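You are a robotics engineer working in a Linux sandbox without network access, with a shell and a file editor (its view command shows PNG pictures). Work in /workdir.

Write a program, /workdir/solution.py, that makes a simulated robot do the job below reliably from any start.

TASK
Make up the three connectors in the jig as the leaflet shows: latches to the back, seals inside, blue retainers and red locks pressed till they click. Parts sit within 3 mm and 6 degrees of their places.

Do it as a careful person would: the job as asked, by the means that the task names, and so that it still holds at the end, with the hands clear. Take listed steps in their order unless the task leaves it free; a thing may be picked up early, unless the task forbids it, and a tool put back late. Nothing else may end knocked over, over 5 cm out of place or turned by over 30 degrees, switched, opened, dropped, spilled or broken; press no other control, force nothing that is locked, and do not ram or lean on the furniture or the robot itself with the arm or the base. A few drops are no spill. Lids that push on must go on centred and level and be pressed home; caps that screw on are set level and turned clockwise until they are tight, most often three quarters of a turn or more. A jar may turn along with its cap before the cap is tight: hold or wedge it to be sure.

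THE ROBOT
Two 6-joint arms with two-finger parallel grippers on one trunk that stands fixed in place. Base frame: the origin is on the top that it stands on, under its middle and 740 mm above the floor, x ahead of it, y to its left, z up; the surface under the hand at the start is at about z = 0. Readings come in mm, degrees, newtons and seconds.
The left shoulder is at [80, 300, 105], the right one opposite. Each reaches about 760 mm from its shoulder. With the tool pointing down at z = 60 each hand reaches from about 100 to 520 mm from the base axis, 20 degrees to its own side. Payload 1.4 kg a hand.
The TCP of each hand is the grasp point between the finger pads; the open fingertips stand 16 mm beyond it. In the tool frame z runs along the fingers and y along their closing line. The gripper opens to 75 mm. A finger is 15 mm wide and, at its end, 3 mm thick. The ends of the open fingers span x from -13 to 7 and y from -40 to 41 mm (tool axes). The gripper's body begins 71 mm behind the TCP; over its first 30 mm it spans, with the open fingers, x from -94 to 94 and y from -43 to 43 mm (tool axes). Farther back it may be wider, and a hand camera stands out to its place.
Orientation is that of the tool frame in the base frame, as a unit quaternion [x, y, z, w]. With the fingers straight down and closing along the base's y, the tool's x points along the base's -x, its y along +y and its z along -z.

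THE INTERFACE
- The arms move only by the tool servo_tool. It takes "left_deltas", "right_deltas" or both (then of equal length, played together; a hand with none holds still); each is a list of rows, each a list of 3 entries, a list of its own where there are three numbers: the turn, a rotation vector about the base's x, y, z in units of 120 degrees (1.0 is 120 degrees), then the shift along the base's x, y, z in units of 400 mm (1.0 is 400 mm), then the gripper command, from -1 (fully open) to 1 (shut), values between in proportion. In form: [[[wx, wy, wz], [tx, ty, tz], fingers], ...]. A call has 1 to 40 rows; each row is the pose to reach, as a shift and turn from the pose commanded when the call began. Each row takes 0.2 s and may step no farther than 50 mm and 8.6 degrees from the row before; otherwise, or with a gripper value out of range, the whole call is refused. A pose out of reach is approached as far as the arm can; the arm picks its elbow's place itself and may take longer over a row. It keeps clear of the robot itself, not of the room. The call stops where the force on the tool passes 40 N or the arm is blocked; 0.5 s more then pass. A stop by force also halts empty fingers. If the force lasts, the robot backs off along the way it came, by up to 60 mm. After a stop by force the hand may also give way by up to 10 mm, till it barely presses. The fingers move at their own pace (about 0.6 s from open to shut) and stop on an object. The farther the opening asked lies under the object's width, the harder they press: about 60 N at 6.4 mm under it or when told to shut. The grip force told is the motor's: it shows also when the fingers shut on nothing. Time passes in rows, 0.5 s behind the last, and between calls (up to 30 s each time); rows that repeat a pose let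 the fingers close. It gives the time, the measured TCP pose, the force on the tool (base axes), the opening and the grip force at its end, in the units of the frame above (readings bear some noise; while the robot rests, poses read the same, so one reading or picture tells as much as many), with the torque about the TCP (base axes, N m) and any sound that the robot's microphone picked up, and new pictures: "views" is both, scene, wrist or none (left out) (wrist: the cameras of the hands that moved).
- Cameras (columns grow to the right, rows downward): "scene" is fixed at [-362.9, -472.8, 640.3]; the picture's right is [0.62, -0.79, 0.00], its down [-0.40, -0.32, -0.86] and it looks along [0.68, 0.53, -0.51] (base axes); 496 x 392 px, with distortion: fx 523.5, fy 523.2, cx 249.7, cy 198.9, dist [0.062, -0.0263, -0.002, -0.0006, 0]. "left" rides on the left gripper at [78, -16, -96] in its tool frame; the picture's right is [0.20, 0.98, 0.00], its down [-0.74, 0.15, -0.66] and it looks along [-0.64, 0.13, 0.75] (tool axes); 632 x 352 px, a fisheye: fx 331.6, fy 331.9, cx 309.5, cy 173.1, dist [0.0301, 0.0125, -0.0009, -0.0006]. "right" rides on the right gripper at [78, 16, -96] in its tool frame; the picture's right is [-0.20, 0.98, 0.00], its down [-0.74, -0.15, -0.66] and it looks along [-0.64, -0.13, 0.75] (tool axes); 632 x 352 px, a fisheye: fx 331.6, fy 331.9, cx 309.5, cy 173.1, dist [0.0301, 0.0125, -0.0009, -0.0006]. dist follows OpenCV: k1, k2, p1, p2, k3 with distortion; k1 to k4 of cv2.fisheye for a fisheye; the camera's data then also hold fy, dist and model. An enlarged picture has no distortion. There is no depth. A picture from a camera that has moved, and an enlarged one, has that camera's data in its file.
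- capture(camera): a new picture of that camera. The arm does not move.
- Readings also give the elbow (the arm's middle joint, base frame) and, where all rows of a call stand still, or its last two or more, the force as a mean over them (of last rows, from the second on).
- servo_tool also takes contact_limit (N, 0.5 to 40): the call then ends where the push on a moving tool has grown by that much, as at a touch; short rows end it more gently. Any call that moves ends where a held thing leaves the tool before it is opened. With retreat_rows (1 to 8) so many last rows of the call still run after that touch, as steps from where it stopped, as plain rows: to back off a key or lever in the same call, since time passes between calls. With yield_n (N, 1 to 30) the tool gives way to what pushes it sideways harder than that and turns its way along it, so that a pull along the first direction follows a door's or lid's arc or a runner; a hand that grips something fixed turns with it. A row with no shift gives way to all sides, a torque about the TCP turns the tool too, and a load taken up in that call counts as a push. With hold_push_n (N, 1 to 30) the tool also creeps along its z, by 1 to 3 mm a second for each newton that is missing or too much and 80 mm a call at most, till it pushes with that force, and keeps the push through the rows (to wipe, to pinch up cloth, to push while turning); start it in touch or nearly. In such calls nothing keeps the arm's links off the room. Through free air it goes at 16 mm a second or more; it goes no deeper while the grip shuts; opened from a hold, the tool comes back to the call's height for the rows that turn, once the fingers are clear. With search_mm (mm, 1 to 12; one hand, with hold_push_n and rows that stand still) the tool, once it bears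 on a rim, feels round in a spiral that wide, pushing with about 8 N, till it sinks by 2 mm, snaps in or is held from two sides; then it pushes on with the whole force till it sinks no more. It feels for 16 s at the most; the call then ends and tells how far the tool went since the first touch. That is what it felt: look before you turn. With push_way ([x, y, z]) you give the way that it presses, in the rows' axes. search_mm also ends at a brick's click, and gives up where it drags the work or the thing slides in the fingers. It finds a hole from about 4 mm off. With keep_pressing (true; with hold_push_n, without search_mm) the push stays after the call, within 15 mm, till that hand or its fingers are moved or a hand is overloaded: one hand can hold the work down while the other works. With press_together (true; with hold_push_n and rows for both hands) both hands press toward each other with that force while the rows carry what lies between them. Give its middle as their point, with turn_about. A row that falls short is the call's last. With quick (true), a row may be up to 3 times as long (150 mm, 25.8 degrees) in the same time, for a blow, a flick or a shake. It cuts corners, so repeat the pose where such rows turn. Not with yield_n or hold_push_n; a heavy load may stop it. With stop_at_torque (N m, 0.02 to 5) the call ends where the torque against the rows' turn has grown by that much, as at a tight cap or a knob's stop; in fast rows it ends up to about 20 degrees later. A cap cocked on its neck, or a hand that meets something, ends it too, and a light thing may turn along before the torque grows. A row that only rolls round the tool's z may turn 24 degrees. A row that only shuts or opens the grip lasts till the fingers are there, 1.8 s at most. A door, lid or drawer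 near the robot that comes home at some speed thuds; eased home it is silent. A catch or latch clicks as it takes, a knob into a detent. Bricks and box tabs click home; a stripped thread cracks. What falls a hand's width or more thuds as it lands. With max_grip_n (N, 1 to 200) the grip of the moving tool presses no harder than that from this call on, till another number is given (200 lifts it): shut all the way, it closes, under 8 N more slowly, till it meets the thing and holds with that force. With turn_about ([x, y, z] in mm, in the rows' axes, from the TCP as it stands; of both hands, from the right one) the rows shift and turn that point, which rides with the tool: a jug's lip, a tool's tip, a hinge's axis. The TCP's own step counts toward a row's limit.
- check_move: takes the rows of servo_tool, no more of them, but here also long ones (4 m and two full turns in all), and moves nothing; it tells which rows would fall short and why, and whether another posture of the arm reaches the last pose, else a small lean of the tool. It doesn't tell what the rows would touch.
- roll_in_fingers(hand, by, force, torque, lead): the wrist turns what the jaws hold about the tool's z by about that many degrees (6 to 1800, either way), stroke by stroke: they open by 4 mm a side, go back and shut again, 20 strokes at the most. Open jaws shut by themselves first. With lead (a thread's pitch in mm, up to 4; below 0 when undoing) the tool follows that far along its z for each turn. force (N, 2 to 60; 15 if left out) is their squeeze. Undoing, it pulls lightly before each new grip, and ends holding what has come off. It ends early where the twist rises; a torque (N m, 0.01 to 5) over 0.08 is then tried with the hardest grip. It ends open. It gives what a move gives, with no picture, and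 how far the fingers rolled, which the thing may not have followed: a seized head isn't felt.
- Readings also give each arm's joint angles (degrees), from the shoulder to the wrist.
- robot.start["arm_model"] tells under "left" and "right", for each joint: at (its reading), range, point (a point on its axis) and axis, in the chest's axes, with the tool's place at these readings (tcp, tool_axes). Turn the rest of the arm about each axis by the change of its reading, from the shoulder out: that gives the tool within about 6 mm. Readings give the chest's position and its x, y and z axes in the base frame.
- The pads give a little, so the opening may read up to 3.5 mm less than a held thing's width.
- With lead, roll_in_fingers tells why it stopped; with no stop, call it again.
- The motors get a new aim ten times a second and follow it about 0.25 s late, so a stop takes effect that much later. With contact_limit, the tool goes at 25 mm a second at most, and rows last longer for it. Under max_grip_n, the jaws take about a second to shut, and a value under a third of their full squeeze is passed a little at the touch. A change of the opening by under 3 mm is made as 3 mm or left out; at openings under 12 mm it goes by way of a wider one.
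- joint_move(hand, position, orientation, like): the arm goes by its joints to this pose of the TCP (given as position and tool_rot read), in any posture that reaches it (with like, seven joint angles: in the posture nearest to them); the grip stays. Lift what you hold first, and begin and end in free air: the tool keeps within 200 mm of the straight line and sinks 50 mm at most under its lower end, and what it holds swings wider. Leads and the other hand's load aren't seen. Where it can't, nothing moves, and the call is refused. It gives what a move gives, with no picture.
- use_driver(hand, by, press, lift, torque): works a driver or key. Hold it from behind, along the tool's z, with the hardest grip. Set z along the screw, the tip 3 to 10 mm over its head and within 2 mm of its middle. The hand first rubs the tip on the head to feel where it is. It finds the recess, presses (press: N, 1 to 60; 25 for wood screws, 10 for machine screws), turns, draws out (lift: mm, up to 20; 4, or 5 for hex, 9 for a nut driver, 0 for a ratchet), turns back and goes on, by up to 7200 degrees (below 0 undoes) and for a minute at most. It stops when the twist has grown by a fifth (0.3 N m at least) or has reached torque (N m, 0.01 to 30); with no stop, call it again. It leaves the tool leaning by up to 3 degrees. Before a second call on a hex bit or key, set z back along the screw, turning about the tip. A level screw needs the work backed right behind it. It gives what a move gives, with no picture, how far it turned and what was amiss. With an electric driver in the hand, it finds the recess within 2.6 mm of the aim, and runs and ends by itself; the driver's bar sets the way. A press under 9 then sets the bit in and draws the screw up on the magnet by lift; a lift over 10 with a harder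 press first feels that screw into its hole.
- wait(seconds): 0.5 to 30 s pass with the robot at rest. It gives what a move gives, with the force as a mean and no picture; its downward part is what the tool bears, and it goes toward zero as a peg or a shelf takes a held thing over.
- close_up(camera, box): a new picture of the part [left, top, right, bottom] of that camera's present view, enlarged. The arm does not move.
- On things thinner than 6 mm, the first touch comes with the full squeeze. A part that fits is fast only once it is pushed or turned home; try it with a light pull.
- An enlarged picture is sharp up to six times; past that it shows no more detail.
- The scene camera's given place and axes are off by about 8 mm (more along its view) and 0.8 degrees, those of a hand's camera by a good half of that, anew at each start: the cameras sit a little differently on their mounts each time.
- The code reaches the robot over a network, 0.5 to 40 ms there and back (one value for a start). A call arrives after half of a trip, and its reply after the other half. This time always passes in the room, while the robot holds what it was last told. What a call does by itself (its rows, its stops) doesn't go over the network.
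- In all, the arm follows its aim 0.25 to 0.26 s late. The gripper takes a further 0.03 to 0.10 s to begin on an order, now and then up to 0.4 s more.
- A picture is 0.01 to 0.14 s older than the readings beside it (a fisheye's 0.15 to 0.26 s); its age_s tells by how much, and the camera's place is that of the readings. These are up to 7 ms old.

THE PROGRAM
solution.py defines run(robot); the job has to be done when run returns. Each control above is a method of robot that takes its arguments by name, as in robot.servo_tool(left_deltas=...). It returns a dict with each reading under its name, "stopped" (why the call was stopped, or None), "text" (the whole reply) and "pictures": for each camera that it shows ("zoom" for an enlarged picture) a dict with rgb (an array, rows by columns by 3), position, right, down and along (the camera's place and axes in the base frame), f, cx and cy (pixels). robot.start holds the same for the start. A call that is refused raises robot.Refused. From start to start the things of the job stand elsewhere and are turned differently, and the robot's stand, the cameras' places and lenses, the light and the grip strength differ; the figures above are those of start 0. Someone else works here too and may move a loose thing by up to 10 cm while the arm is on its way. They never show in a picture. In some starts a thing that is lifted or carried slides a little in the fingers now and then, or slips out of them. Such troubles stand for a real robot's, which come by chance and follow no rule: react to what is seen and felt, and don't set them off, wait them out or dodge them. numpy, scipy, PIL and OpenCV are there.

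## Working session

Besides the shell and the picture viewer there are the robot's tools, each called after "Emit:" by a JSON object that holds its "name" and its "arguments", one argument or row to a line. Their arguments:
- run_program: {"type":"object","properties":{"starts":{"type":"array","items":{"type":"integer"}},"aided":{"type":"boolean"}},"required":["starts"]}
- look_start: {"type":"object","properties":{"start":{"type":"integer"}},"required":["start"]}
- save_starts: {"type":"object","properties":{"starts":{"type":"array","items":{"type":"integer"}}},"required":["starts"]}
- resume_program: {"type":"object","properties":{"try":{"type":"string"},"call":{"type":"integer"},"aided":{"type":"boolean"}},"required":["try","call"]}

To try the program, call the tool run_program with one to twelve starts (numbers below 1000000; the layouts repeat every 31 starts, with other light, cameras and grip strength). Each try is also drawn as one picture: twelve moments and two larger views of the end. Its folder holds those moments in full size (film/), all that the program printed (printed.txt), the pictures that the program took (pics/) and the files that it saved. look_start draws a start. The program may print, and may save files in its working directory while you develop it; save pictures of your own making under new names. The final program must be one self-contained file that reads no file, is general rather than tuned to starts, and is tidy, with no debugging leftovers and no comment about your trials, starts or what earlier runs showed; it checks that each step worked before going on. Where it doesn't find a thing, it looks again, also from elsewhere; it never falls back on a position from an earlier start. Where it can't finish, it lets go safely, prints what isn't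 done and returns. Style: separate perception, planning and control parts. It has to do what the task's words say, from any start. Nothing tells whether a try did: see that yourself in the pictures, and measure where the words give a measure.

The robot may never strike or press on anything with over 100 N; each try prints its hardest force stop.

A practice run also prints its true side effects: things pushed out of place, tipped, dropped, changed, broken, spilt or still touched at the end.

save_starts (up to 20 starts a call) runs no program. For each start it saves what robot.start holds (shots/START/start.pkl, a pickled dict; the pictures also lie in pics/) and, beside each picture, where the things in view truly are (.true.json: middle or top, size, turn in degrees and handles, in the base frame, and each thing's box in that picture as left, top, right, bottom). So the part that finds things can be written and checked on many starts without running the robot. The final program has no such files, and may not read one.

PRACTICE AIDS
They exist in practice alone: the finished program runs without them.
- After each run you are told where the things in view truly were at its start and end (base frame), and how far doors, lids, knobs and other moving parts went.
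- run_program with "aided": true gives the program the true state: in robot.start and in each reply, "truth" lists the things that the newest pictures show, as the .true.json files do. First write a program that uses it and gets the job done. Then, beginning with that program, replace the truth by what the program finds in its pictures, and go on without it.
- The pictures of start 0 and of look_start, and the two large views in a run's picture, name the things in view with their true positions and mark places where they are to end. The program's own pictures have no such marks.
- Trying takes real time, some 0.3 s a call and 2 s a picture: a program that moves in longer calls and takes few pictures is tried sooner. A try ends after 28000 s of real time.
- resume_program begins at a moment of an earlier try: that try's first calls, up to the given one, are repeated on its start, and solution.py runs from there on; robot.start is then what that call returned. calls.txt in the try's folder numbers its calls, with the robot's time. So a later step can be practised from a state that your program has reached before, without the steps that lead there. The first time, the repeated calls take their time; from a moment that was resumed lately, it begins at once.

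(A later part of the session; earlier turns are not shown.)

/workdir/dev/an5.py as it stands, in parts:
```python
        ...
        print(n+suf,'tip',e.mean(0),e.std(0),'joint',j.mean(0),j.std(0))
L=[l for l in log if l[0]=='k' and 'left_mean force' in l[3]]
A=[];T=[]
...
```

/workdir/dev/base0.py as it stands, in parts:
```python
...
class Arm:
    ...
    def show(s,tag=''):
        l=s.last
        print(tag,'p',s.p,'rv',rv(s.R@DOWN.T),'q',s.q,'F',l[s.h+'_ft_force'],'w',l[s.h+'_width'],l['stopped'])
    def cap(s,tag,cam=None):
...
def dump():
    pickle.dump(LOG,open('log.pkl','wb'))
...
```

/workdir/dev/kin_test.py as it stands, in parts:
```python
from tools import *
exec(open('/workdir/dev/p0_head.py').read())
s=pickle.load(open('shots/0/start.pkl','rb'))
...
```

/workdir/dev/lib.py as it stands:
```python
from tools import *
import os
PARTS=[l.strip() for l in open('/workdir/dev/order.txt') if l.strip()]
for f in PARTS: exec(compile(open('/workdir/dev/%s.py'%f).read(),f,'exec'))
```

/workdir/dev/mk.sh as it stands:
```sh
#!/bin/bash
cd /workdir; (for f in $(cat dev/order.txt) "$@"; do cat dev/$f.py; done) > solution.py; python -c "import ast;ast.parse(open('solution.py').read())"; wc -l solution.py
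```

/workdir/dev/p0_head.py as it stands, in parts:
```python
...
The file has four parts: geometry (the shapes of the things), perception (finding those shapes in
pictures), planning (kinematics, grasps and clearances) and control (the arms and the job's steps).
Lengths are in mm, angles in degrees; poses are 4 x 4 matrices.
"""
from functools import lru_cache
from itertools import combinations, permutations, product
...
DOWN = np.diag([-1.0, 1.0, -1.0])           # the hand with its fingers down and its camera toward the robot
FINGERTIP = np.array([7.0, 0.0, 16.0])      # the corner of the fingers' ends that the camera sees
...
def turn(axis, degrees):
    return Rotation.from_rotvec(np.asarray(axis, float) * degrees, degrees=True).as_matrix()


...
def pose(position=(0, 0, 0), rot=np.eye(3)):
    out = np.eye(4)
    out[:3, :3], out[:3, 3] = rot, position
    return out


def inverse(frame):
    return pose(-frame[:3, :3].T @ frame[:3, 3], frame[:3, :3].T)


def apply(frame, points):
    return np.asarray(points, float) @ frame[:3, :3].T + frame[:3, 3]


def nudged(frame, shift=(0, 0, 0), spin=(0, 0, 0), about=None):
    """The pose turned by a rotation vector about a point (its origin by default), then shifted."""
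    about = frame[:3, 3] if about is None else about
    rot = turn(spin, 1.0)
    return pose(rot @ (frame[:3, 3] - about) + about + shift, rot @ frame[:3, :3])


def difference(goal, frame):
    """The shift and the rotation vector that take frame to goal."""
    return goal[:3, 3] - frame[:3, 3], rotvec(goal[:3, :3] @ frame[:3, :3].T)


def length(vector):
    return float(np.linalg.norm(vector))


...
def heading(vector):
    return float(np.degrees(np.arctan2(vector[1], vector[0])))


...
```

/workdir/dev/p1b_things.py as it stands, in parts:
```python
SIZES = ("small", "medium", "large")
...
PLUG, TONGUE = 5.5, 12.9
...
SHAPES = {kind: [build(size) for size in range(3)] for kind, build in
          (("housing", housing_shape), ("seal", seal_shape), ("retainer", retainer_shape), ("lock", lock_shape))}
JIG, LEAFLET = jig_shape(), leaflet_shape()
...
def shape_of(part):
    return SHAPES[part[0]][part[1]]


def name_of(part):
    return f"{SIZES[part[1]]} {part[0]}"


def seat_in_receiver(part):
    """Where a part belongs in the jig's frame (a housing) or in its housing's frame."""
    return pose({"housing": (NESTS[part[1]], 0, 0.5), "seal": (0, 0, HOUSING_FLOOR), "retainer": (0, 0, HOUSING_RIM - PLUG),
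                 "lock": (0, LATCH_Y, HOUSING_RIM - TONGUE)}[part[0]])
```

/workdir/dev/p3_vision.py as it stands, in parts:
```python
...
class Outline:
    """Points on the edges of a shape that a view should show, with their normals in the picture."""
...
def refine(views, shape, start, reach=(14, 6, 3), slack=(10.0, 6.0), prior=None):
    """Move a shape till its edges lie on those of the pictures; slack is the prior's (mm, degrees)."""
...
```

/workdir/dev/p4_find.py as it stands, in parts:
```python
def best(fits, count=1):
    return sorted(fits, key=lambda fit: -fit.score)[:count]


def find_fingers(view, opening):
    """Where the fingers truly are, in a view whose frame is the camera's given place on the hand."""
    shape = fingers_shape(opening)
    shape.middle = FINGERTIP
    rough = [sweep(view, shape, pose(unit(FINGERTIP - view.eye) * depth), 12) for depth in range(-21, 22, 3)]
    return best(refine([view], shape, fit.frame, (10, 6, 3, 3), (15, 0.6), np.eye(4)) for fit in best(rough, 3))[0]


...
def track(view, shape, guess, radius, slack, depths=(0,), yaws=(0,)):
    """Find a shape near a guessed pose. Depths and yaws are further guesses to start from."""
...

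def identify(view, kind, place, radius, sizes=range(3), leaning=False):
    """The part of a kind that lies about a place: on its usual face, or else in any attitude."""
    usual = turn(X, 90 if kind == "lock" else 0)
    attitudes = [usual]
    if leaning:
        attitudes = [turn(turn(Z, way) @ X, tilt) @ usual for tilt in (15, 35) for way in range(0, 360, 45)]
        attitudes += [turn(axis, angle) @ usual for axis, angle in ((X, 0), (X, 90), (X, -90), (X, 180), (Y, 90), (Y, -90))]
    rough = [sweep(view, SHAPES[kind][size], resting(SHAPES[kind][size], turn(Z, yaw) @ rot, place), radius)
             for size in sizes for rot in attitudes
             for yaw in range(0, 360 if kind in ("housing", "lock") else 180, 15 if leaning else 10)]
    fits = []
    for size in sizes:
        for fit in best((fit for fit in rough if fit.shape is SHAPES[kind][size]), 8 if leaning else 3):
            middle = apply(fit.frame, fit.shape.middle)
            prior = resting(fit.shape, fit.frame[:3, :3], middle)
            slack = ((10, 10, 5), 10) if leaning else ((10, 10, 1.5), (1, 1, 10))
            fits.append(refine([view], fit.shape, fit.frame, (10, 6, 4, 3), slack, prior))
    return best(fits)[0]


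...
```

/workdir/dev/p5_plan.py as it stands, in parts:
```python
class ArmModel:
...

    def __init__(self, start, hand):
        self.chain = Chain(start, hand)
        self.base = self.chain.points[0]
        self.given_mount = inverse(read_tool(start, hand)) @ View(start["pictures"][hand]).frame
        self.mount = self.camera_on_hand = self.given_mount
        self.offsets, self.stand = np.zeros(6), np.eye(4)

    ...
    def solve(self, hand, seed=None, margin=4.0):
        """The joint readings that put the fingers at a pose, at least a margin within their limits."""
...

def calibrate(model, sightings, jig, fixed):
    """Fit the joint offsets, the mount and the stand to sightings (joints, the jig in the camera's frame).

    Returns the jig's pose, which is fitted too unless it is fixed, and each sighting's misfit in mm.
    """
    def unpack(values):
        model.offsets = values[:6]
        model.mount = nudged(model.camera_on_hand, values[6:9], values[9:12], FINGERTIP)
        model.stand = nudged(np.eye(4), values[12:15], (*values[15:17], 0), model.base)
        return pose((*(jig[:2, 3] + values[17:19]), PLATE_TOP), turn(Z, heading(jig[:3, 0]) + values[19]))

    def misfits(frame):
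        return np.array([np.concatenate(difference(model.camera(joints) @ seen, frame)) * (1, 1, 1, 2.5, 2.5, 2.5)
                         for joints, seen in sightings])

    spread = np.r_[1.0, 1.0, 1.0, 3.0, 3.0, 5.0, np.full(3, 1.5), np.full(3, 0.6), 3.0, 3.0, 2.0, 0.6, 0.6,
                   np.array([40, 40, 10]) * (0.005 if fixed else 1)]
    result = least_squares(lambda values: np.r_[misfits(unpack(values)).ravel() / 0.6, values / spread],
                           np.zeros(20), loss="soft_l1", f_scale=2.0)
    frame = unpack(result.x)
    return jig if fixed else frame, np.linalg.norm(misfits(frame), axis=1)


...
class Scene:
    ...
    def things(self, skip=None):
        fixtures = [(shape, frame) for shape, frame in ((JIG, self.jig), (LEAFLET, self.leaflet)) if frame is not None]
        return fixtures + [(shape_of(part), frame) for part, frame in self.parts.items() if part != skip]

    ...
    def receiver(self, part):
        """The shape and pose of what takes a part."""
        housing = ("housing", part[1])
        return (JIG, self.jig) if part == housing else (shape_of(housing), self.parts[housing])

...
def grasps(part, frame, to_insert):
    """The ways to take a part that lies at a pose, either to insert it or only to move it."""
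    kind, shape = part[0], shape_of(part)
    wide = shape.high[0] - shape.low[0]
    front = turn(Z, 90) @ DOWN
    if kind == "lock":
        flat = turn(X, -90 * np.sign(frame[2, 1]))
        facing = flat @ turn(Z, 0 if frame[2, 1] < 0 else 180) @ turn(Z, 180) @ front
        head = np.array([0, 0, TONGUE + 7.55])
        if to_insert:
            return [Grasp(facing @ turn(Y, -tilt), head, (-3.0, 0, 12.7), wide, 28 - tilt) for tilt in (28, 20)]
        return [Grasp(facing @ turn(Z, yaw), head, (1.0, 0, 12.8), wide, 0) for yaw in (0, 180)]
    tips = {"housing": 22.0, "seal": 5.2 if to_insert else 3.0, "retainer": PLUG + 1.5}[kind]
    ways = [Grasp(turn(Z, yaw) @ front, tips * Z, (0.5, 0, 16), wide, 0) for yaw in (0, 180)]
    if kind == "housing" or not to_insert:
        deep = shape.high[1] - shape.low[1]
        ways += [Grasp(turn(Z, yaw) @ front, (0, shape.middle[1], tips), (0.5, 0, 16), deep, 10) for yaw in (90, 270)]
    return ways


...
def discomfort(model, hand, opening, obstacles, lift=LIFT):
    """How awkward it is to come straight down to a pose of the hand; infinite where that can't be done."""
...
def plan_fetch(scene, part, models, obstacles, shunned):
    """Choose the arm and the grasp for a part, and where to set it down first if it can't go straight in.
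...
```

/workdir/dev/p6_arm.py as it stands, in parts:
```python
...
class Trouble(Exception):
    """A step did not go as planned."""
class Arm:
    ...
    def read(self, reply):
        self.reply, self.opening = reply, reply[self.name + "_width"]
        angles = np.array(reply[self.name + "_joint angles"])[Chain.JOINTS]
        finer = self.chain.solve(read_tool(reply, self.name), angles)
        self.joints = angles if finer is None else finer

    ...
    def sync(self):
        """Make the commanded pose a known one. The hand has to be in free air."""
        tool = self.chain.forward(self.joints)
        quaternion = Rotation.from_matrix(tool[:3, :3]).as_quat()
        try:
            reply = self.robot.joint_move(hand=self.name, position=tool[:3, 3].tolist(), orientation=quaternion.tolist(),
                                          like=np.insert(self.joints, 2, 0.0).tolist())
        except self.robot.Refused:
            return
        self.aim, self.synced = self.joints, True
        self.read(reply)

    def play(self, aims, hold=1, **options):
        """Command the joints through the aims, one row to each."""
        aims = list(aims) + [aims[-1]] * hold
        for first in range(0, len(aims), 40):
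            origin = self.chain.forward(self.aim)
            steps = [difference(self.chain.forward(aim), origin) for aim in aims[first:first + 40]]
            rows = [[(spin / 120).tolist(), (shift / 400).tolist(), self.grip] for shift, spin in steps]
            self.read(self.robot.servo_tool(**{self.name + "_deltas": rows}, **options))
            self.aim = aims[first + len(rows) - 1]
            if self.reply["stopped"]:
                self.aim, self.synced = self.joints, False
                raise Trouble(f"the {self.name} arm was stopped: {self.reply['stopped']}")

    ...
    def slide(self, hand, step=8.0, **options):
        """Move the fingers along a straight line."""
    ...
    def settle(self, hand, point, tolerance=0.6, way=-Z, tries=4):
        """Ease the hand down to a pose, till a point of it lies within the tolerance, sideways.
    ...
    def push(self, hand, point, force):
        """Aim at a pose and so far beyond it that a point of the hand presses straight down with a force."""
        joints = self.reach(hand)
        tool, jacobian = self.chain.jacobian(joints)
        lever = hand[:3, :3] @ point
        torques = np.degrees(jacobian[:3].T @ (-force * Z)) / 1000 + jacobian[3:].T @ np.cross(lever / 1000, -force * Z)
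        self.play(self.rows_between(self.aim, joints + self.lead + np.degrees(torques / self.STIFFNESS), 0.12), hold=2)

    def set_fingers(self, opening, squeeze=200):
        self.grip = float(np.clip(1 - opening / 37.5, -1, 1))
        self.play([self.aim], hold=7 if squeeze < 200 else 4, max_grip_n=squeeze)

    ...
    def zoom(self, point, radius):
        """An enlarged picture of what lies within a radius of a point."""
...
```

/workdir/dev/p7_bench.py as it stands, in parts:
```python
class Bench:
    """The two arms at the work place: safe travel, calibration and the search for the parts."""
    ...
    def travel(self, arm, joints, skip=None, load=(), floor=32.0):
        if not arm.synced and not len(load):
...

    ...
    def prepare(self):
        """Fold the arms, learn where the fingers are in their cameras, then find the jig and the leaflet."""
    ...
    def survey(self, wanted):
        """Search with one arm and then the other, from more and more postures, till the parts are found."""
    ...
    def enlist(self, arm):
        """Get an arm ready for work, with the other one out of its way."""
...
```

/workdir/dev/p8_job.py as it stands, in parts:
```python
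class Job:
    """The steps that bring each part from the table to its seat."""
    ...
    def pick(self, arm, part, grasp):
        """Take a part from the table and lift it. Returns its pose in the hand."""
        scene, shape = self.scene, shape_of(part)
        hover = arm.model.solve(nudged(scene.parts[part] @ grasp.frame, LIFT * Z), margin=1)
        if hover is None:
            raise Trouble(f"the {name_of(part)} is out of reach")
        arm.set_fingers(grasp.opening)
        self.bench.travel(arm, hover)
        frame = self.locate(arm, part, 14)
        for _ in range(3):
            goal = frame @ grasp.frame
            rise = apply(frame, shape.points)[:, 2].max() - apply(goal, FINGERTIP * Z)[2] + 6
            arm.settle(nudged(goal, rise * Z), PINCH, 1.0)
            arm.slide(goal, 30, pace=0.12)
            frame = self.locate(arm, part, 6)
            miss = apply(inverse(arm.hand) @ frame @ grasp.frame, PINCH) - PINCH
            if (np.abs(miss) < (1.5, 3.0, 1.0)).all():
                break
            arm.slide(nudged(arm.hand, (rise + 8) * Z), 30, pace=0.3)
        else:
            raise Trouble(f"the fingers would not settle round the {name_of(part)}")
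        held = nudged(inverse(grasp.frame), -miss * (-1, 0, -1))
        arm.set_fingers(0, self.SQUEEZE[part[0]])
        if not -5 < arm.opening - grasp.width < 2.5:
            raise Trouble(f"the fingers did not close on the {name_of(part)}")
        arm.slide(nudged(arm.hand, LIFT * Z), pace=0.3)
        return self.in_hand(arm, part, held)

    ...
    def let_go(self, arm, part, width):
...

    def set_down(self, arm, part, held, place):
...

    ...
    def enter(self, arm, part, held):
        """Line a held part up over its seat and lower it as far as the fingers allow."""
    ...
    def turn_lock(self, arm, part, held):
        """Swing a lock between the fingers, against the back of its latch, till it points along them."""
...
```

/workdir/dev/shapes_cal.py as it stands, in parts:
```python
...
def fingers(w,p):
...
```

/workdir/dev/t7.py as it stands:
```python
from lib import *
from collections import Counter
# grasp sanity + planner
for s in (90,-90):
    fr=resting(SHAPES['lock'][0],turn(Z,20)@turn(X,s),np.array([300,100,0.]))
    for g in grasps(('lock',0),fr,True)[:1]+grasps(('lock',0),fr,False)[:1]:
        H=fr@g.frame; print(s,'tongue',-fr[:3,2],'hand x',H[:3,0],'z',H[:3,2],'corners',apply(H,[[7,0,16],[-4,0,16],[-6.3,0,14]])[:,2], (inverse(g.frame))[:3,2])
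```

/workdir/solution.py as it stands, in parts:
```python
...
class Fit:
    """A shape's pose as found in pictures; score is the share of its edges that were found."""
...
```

View /workdir/start0/pics/000_scene.png

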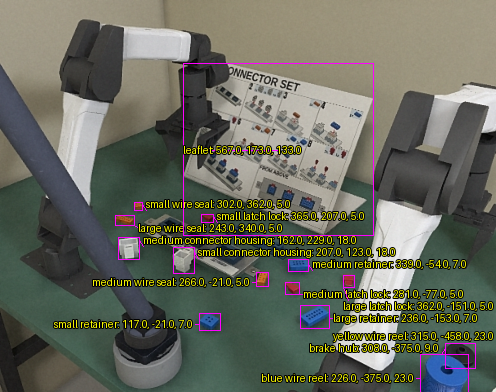

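```bash
cd /workdir/dev && python - <<'E'
import re
s=open('p0_head.py').read()
s=s.replace("from functools import lru_cache","from collections import Counter\nfrom functools import lru_cache")
open('p0_head.py','w').write(s)
s=open('p5_plan.py').read()
old=s[s.index("        flat = turn(X, -90"):s.index("        head = np.array([0, 0, TONGUE + 7.55])")]
s=s.replace(old,"        up = np.sign(frame[2, 1]) * Y\n        facing = np.array([-Z, np.cross(up, Z), -up]).T\n")
s=s.replace("facing @ turn(Y, -tilt)","facing @ turn(Y, tilt)")
open('p5_plan.py','w').write(s)
s=open('p8_job.py').read()
s=s.replace("held = nudged(inverse(grasp.frame), -miss * (-1, 0, -1))","held = nudged(inverse(grasp.frame), miss * (1, 0, 1))")
s+='''
    def insert(self, arm, part, held):
        """Put a held part into its seat as far as the fingers allow, and let go."""
        kind = part[0]
        held, seat, depth = self.enter(arm, part, held)
        goal, point = seat @ inverse(held), held[:3, 3]
        guard = seat[2, 3] + depth + (9.5 if kind == "lock" else 0.3)
        goal = nudged(goal, max(0, guard - apply(goal, FINGERTIP * Z)[2]) * Z)
        arm.slide(goal, 30, pace=0.06)
        for force in (3, 6, 10):
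            arm.push(goal, point, force)
            short = (apply(arm.hand, point) - apply(goal, point))[2]
            if short < 0.7:
                break
        arm.push(arm.hand, point, 0)
        self.scene.parts[part] = arm.hand @ held
        self.let_go(arm, part, arm.opening + 2)

    def gap_to_seat(self, arm, part):
        """How far a part stands over its seat, measured against what takes it."""
        shape, frame = self.scene.receiver(part)
        seat = self.scene.seat(part)
        view = arm.zoom(apply(seat, shape_of(part).middle), 40)
        others = [(other, place, 0.4) for other, place in self.scene.things(part) if other not in (shape, LEAFLET)]
        blockers = view.blockers + others
        view.blockers = blockers + [(shape_of(part), seat, 0.6), (shape_of(part), self.scene.parts[part], 0.6)]
        base = track(view, shape, frame, 5, (1.5, 0.4 if shape is JIG else 1.0))
        view.blockers = blockers + [(shape, base.frame, -0.2)]
        seat = base.frame @ seat_in_receiver(part)
        fits = [refine([view], shape_of(part), nudged(seat, gap * Z), (6, 3, 3), ((0.3, 0.3, 5), 1.0)) for gap in range(0, 14)]
        fit = best(fits)[0]
        return (fit.frame[:3, 3] - seat[:3, 3])[2], fit.score, base.score

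    def press(self, arm, part):
        """Push a part home with the ends of the shut fingers."""
        shape, seat = shape_of(part), self.scene.seat(part)
        top = apply(seat, shape.high * Z)
        tip = np.array([-1.0 if part[0] == "seal" else 1.3, 0, 16])
        obstacles = self.bench.obstacles(arm, part)
        rots = [turn(Z, heading(seat[:3, 0]) + yaw) @ DOWN for yaw in ((0, 180) if part[0] == "seal" else (0, 90, 180, 270))]
        goals = [pose(top - rot @ tip, rot) for rot in rots]
        goal = min(goals, key=lambda hand: discomfort(arm.model, nudged(hand, 8 * Z), 0, obstacles) + 0.02 * length(difference(hand, arm.hand)[1]))
        arm.set_fingers(0, 20)
        self.bench.travel(arm, arm.model.solve(nudged(goal, 30 * Z), margin=1))
        arm.settle(nudged(goal, 16 * Z), tip)
        arm.slide(goal, 30, pace=0.06)
        for force in (3, 6, 10, 14, 18, 22, 26, 30, 34):
            arm.push(goal, tip, force)
            self.note("press", force, apply(arm.hand, tip) - top)
            if "click" in arm.reply["text"]:
                break
        arm.push(arm.hand, tip, 0)
        arm.slide(nudged(arm.hand, 30 * Z), pace=0.3)
        arm.set_fingers(50)

    def note(self, *words):
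        pass

    def install(self, part):
        scene, bench = self.scene, self.bench
        shunned = Counter()
        for _ in range(4):
            bench.survey([part])
            if part not in scene.parts:
                raise Trouble(f"the {name_of(part)} was not found")
            models = {name: arm.model for name, arm in bench.arms.items() if arm.calibrated}
            plan = plan_fetch(scene, part, models, {name: bench.obstacles(bench.arms[name], part) for name in models}, shunned)
            if plan is None:
                models = {name: arm.model for name, arm in bench.arms.items()}
                plan = plan_fetch(scene, part, models, {name: bench.obstacles(bench.arms[name], part) for name in models}, shunned)
            if plan is None:
                raise Trouble(f"no way to fetch the {name_of(part)}")
            name, index, grasp, place = plan
            self.note("plan", name, index, place)
            arm = bench.arms[name]
            bench.enlist(arm)
            try:
                held = self.pick(arm, part, grasp)
            except Trouble as trouble:
                self.note(trouble)
                continue
            if place is not None:
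                self.set_down(arm, part, held, place)
                continue
            if part[0] == "lock":
                held = self.turn_lock(arm, part, held)
            self.insert(arm, part, held)
            arm.set_fingers(50)
            self.gap_to_seat(arm, part)
            self.press(arm, part)
            self.gap_to_seat(arm, part)
            scene.parts[part] = scene.seat(part)
            scene.seated.add(part)
            return


STEPS = ([("housing", size) for size in (2, 1, 0)] + [(kind, 2) for kind in ("seal", "retainer", "lock")]
         + list(product(("seal", "retainer", "lock"), (1, 0))))


def run(robot):
    bench = Bench(robot)
    job = Job(bench)
    bench.prepare()
    bench.survey(STEPS)
    for part in STEPS:
        job.install(part)
'''
open('p8_job.py','w').write(s)
E
python t7.py
cat > d_log.py <<'E'


# ---- dev harness
import time, pickle, traceback, os, functools
np.set_printoptions(precision=2, suppress=True, linewidth=220)
_LOG=open('log.txt','w'); _S=dict(n=0,t=0,depth=0,ov=0,truth={},pics=0)
os.makedirs('ov',exist_ok=True)
def log(*a):
    print('%4d %6.1f'%(_S['n'],_S['t']),' '*_S['depth'],*a,file=_LOG); _LOG.flush()
def _fmt(x):
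    if isinstance(x,np.ndarray) and x.shape==(4,4):
        r=x[:3,:3]; return '<%s yaw%.1f z%s>'%(x[:3,3].round(1),heading(r[:,0]),r[:,2])
    if isinstance(x,Fit): return 'Fit(%.2f/%.0f %s)'%(x.score,x.support,_fmt(x.frame))
    if isinstance(x,(tuple,list)): return '('+', '.join(_fmt(y) for y in x[:6])+')'
    if isinstance(x,(float,np.floating)): return '%.2f'%x
    if isinstance(x,(str,int,np.ndarray,np.integer,bool)) or x is None: return str(x)
    if isinstance(x,Arm): return x.name
    return type(x).__name__
class Proxy:
    def __init__(s,r): s.r=r; s.start=r.start; s.Refused=r.Refused
    def __getattr__(s,name):
        f=getattr(s.r,name)
        def g(**k):
            try: r=f(**k)
            except s.r.Refused as e:
                _S['n']+=1; log('REFUSED',name,e); raise
            _S['n']+=1; _S['t']=r.get('time_s',_S['t']); _S['last']=r
            if r.get('pictures'): _S['pics']+=1
            for t in r.get('truth',[]) or []: _S['truth'][t['name']]=t
            extra=[l for l in r['text'].split('\n') if l and not l.startswith(('left_','right_','time_s','chest','Picture','picture'))]
            if name in('servo_tool','joint_move') and (extra or r['stopped']): log('  !',name,r['stopped'],extra,[k for k in r if not k.startswith(('left_','right_','time_s','chest')) and k not in('text','stopped','pictures','truth')])
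            return r
        return g
def _wrap(cls,name,after=None):
    f=getattr(cls,name)
    @functools.wraps(f)
    def g(self,*a,**k):
        log('>',name,*[_fmt(x) for x in a if not isinstance(x,(View,Grasp))]); _S['depth']+=1
        try: r=f(self,*a,**k)
        finally: _S['depth']-=1
        if r is not None and name not in('swing',): log('<',name,_fmt(r))
        if after: after(self,*a)
        return r
    setattr(cls,name,g)
_TN={'housing':'connector housing','seal':'wire seal','retainer':'retainer','lock':'latch lock'}
def _truth(part):
    t=_S['truth'].get(SIZES[part[1]]+' '+_TN[part[0]]); return None if t is None else (t['centre'],t.get('yaw'),t.get('tilt'))
def _tr(self,arm,part,*a): log('   truth',_truth(part),_truth(('housing',part[1])) if part[0]!='housing' else '')
def _name(shape):
    return next((k+str(i) for k,v in SHAPES.items() for i,s in enumerate(v) if s is shape),'jig')
def _ov(view,fit,tag):
    im=view.rgb[:,:,::-1].astype(np.uint8).copy(); o=Outline(view,fit.shape,fit.frame,9.0)
    for p,r in zip(o.pixels,o.rim): cv2.circle(im,tuple(np.round(p*8).astype(int)),9,(255,0,255) if r else (0,255,255),-1,cv2.LINE_AA,3)
    _S['ov']+=1; cv2.putText(im,'%d c%d %s %s %.2f'%(_S['ov'],_S['n'],tag,_name(fit.shape),fit.score),(3,22),0,0.7,(0,255,255),2)
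    cv2.imwrite('ov/%03d.jpg'%_S['ov'],im,[cv2.IMWRITE_JPEG_QUALITY,80]); log('  ov%d'%_S['ov'],tag,_name(fit.shape),_fmt(fit))
def _wrapf(name):
    f=globals()[name]
    def g(view,*a,**k):
        r=f(view,*a,**k); _ov(view,r,name); return r
    globals()[name]=g
for _n in ('track','identify'): _wrapf(_n)
for _n in [n for n in vars(Job) if callable(getattr(Job,n)) and n not in('__init__','note')]: _wrap(Job,_n,_tr if _n in('gap_to_seat','pick','locate') else None)
for _n in ('prepare','calibrate','survey','find_fingers'): _wrap(Bench,_n)
def _armstate(self,hand=None,*a):
    r=self.reply; n=self.name
    log('   =',*( [x.round(2) for x in difference(self.hand,hand)] if isinstance(hand,np.ndarray) else []),'F',r.get(n+'_mean force',r[n+'_ft_force']),'w',self.opening,r[n+'_finger_force'])
for _n in ('settle','push','slide','set_fingers'): _wrap(Arm,_n,_armstate)
Job.note=lambda self,*a: log('#',*[_fmt(x) if not isinstance(x,Exception) else str(x) for x in a])
def _snapshot(job):
    b=job.bench; st=dict(n=_S['n'],scene={k:v for k,v in vars(b.scene).items()},arms={n:{k:v for k,v in vars(a).items() if k not in('robot','reply','lens','model','chain')} for n,a in b.arms.items()},
        models={n:{k:v for k,v in vars(a.model).items() if k!='chain'} for n,a in b.arms.items()},start=_S['start'])
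    pickle.dump(st,open('state_%d.pkl'%_S['n'],'wb')); log('STATE',_S['n'])
_install=Job.install
def _inst(self,part):
    _snapshot(self); return _install(self,part)
Job.install=_inst
_run=run
def run(robot):
    t=time.time(); c=time.process_time(); _S['start']=robot.start
    try: _run(Proxy(robot))
    except Exception: log(traceback.format_exc()); print(traceback.format_exc()[-300:])
    log('END real %.0f cpu %.0f pics %d'%(time.time()-t,time.process_time()-c,_S['pics']))
E
./mk.sh d_log
```

```text
90 tongue [-0.34  0.94 -0.  ] hand x [-0.3   0.83  0.47] z [-0.16  0.44 -0.88] corners [5.94 0.78 1.46] [-0.88  0.   -0.47]
90 tongue [-0.34  0.94 -0.  ] hand x [-0.34  0.94 -0.  ] z [ 0. -0. -1.] corners [0.96 0.96 2.96] [-1.  0.  0.]
-90 tongue [ 0.34 -0.94 -0.  ] hand x [ 0.3  -0.83  0.47] z [ 0.16 -0.44 -0.88] corners [5.94 0.78 1.46] [-0.88  0.   -0.47]
-90 tongue [ 0.34 -0.94 -0.  ] hand x [ 0.34 -0.94 -0.  ] z [-0.  0. -1.] corners [0.96 0.96 2.96] [-1.  0.  0.]
1626 solution.py
```

Emit:
{"name": "run_program", "arguments": {
  "starts": [0,1],
  "aided": true
}}

```text
start 0: the program ran to its end; ended at 120 s after 81 calls; force stops 0; side effects: none; picture: runs/013_start0/film.png
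truly, at the start (base frame, mm): small connector housing middle [207.0, 123.0, 18.0], turned -84.0 degrees; small wire seal middle [302.0, 362.0, 5.0], turned -124.0 degrees; medium connector housing middle [162.0, 229.0, 18.0], turned 140.0 degrees; medium wire seal middle [266.0, -21.0, 5.0], turned -155.0 degrees; large connector housing middle [202.0, 495.0, 18.0], turned 40.0 degrees; large wire seal middle [243.0, 340.0, 5.0], turned 104.0 degrees; small retainer middle [117.0, -21.0, 7.0], turned -87.0 degrees; small latch lock middle [365.0, 207.0, 5.0], turned -3.0 degrees; medium retainer middle [339.0, -54.0, 7.0], turned -47.0 degrees; medium latch lock middle [281.0, -77.0, 5.0], turned -16.0 degrees; large retainer middle [236.0, -153.0, 7.0], turned -16.0 degrees; large latch lock middle [362.0, -151.0, 5.0], turned 119.0 degrees; brake hub middle [308.0, -375.0, 9.0], turned -180.0 degrees; leaflet middle [567.0, 173.0, 133.0], turned -91.0 degrees; yellow wire reel middle [315.0, -458.0, 23.0], turned 180.0 degrees; blue wire reel middle [226.0, -375.0, 23.0], turned -180.0 degrees
truly, at the end (base frame, mm): small connector housing middle [207.0, 123.0, 18.0], turned -84.0 degrees; small wire seal middle [302.0, 362.0, 5.0], turned -124.0 degrees; medium connector housing middle [162.0, 229.0, 18.0], turned 140.0 degrees; medium wire seal middle [266.0, -21.0, 5.0], turned -155.0 degrees; large wire seal middle [243.0, 340.0, 5.0], turned 104.0 degrees; small retainer middle [117.0, -21.0, 7.0], turned -87.0 degrees; small latch lock middle [365.0, 207.0, 5.0], turned -3.0 degrees; medium retainer middle [339.0, -54.0, 7.0], turned -47.0 degrees; medium latch lock middle [281.0, -77.0, 5.0], turned -16.0 degrees; large retainer middle [236.0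, -153.0, 7.0], turned -16.0 degrees; large latch lock middle [362.0, -151.0, 5.0], turned 119.0 degrees; blue wire reel middle [226.0, -375.0, 23.0], turned -180.0 degrees; white wire reel middle [226.0, -464.0, 23.0], turned -180.0 degrees; brake hub middle [308.0, -375.0, 9.0], turned -180.0 degrees; yellow wire reel middle [315.0, -458.0, 23.0], turned 180.0 degrees; brake hub middle [371.0, -512.0, 9.0], turned -180.0 degrees
*a,**k)
           ~^^^^^^^^^^^^^
  File "solution.py", line 1287, in survey
    self.travel(arm, posture(swing))
    ~~~~~~~~~~~^^^^^^^^^^^^^^^^^^^^^
  File "solution.py", line 1171, in travel
    raise Trouble(f"no free way for the {arm.name} arm")
<run_path>.Trouble: no free way for the left arm

start 1: the program ran to its end; ended at 204 s after 120 calls; force stops 0; side effects: none; picture: runs/013_start1/film.png
truly, at the start (base frame, mm): small connector housing middle [365.0, 245.0, 18.0], turned -11.0 degrees; small wire seal middle [391.0, 88.0, 5.0], turned 55.0 degrees; medium connector housing middle [89.0, 168.0, 18.0], turned -143.0 degrees; medium wire seal middle [297.0, 398.0, 5.0], turned -178.0 degrees; large connector housing middle [272.0, 480.0, 18.0], turned 117.0 degrees; large wire seal middle [339.0, 175.0, 5.0], turned -25.0 degrees; small retainer middle [182.0, 183.0, 7.0], turned -37.0 degrees; small latch lock middle [185.0, -24.0, 5.0], turned 30.0 degrees; medium retainer middle [145.0, 45.0, 7.0], turned 82.0 degrees; medium latch lock middle [291.0, -25.0, 5.0], turned -36.0 degrees; large retainer middle [389.0, 176.0, 7.0], turned 89.0 degrees; large latch lock middle [200.0, 90.0, 5.0], turned -45.0 degrees; brake hub middle [308.0, -375.0, 9.0], turned -180.0 degrees; yellow wire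 reel middle [315.0, -458.0, 23.0], turned 180.0 degrees; blue wire reel middle [226.0, -375.0, 23.0], turned -180.0 degrees; leaflet middle [526.0, 87.0, 133.0], turned -92.0 degrees
truly, at the end (base frame, mm): small connector housing middle [365.0, 245.0, 18.0], turned -11.0 degrees; small wire seal middle [391.0, 88.0, 5.0], turned 55.0 degrees; medium connector housing middle [89.0, 168.0, 18.0], turned -143.0 degrees; medium wire seal middle [297.0, 398.0, 5.0], turned -178.0 degrees; large connector housing middle [282.0, 70.0, 31.0], turned -90.0 degrees; large wire seal middle [339.0, 175.0, 5.0], turned -25.0 degrees; small retainer middle [182.0, 183.0, 7.0], turned -37.0 degrees; small latch lock middle [185.0, -24.0, 5.0], turned 30.0 degrees; medium retainer middle [145.0, 45.0, 7.0], turned 82.0 degrees; medium latch lock middle [291.0, -25.0, 5.0], turned -36.0 degrees; large retainer middle [389.0, 176.0, 7.0], turned 89.0 degrees; large latch lock middle [200.0, 90.0, 5.0], turned -45.0 degrees; blue wire reel middle [226.0, -375.0, 23.0], turned -180.0 degrees; white wire reel middle [226.0, -464.0, 23.0], turned -180.0 degrees; brake hub middle [308.0, -375.0, 9.0], turned -180.0 degrees; yellow wire reel middle [315.0, -458.0, 23.0], turned 180.0 degrees
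 1568, in g
    try: r=f(**k)
           ~^^^^^
           ~~~~~~~~~~~~^^
Refused: row 5 steps farther than a row can; nothing moved
```

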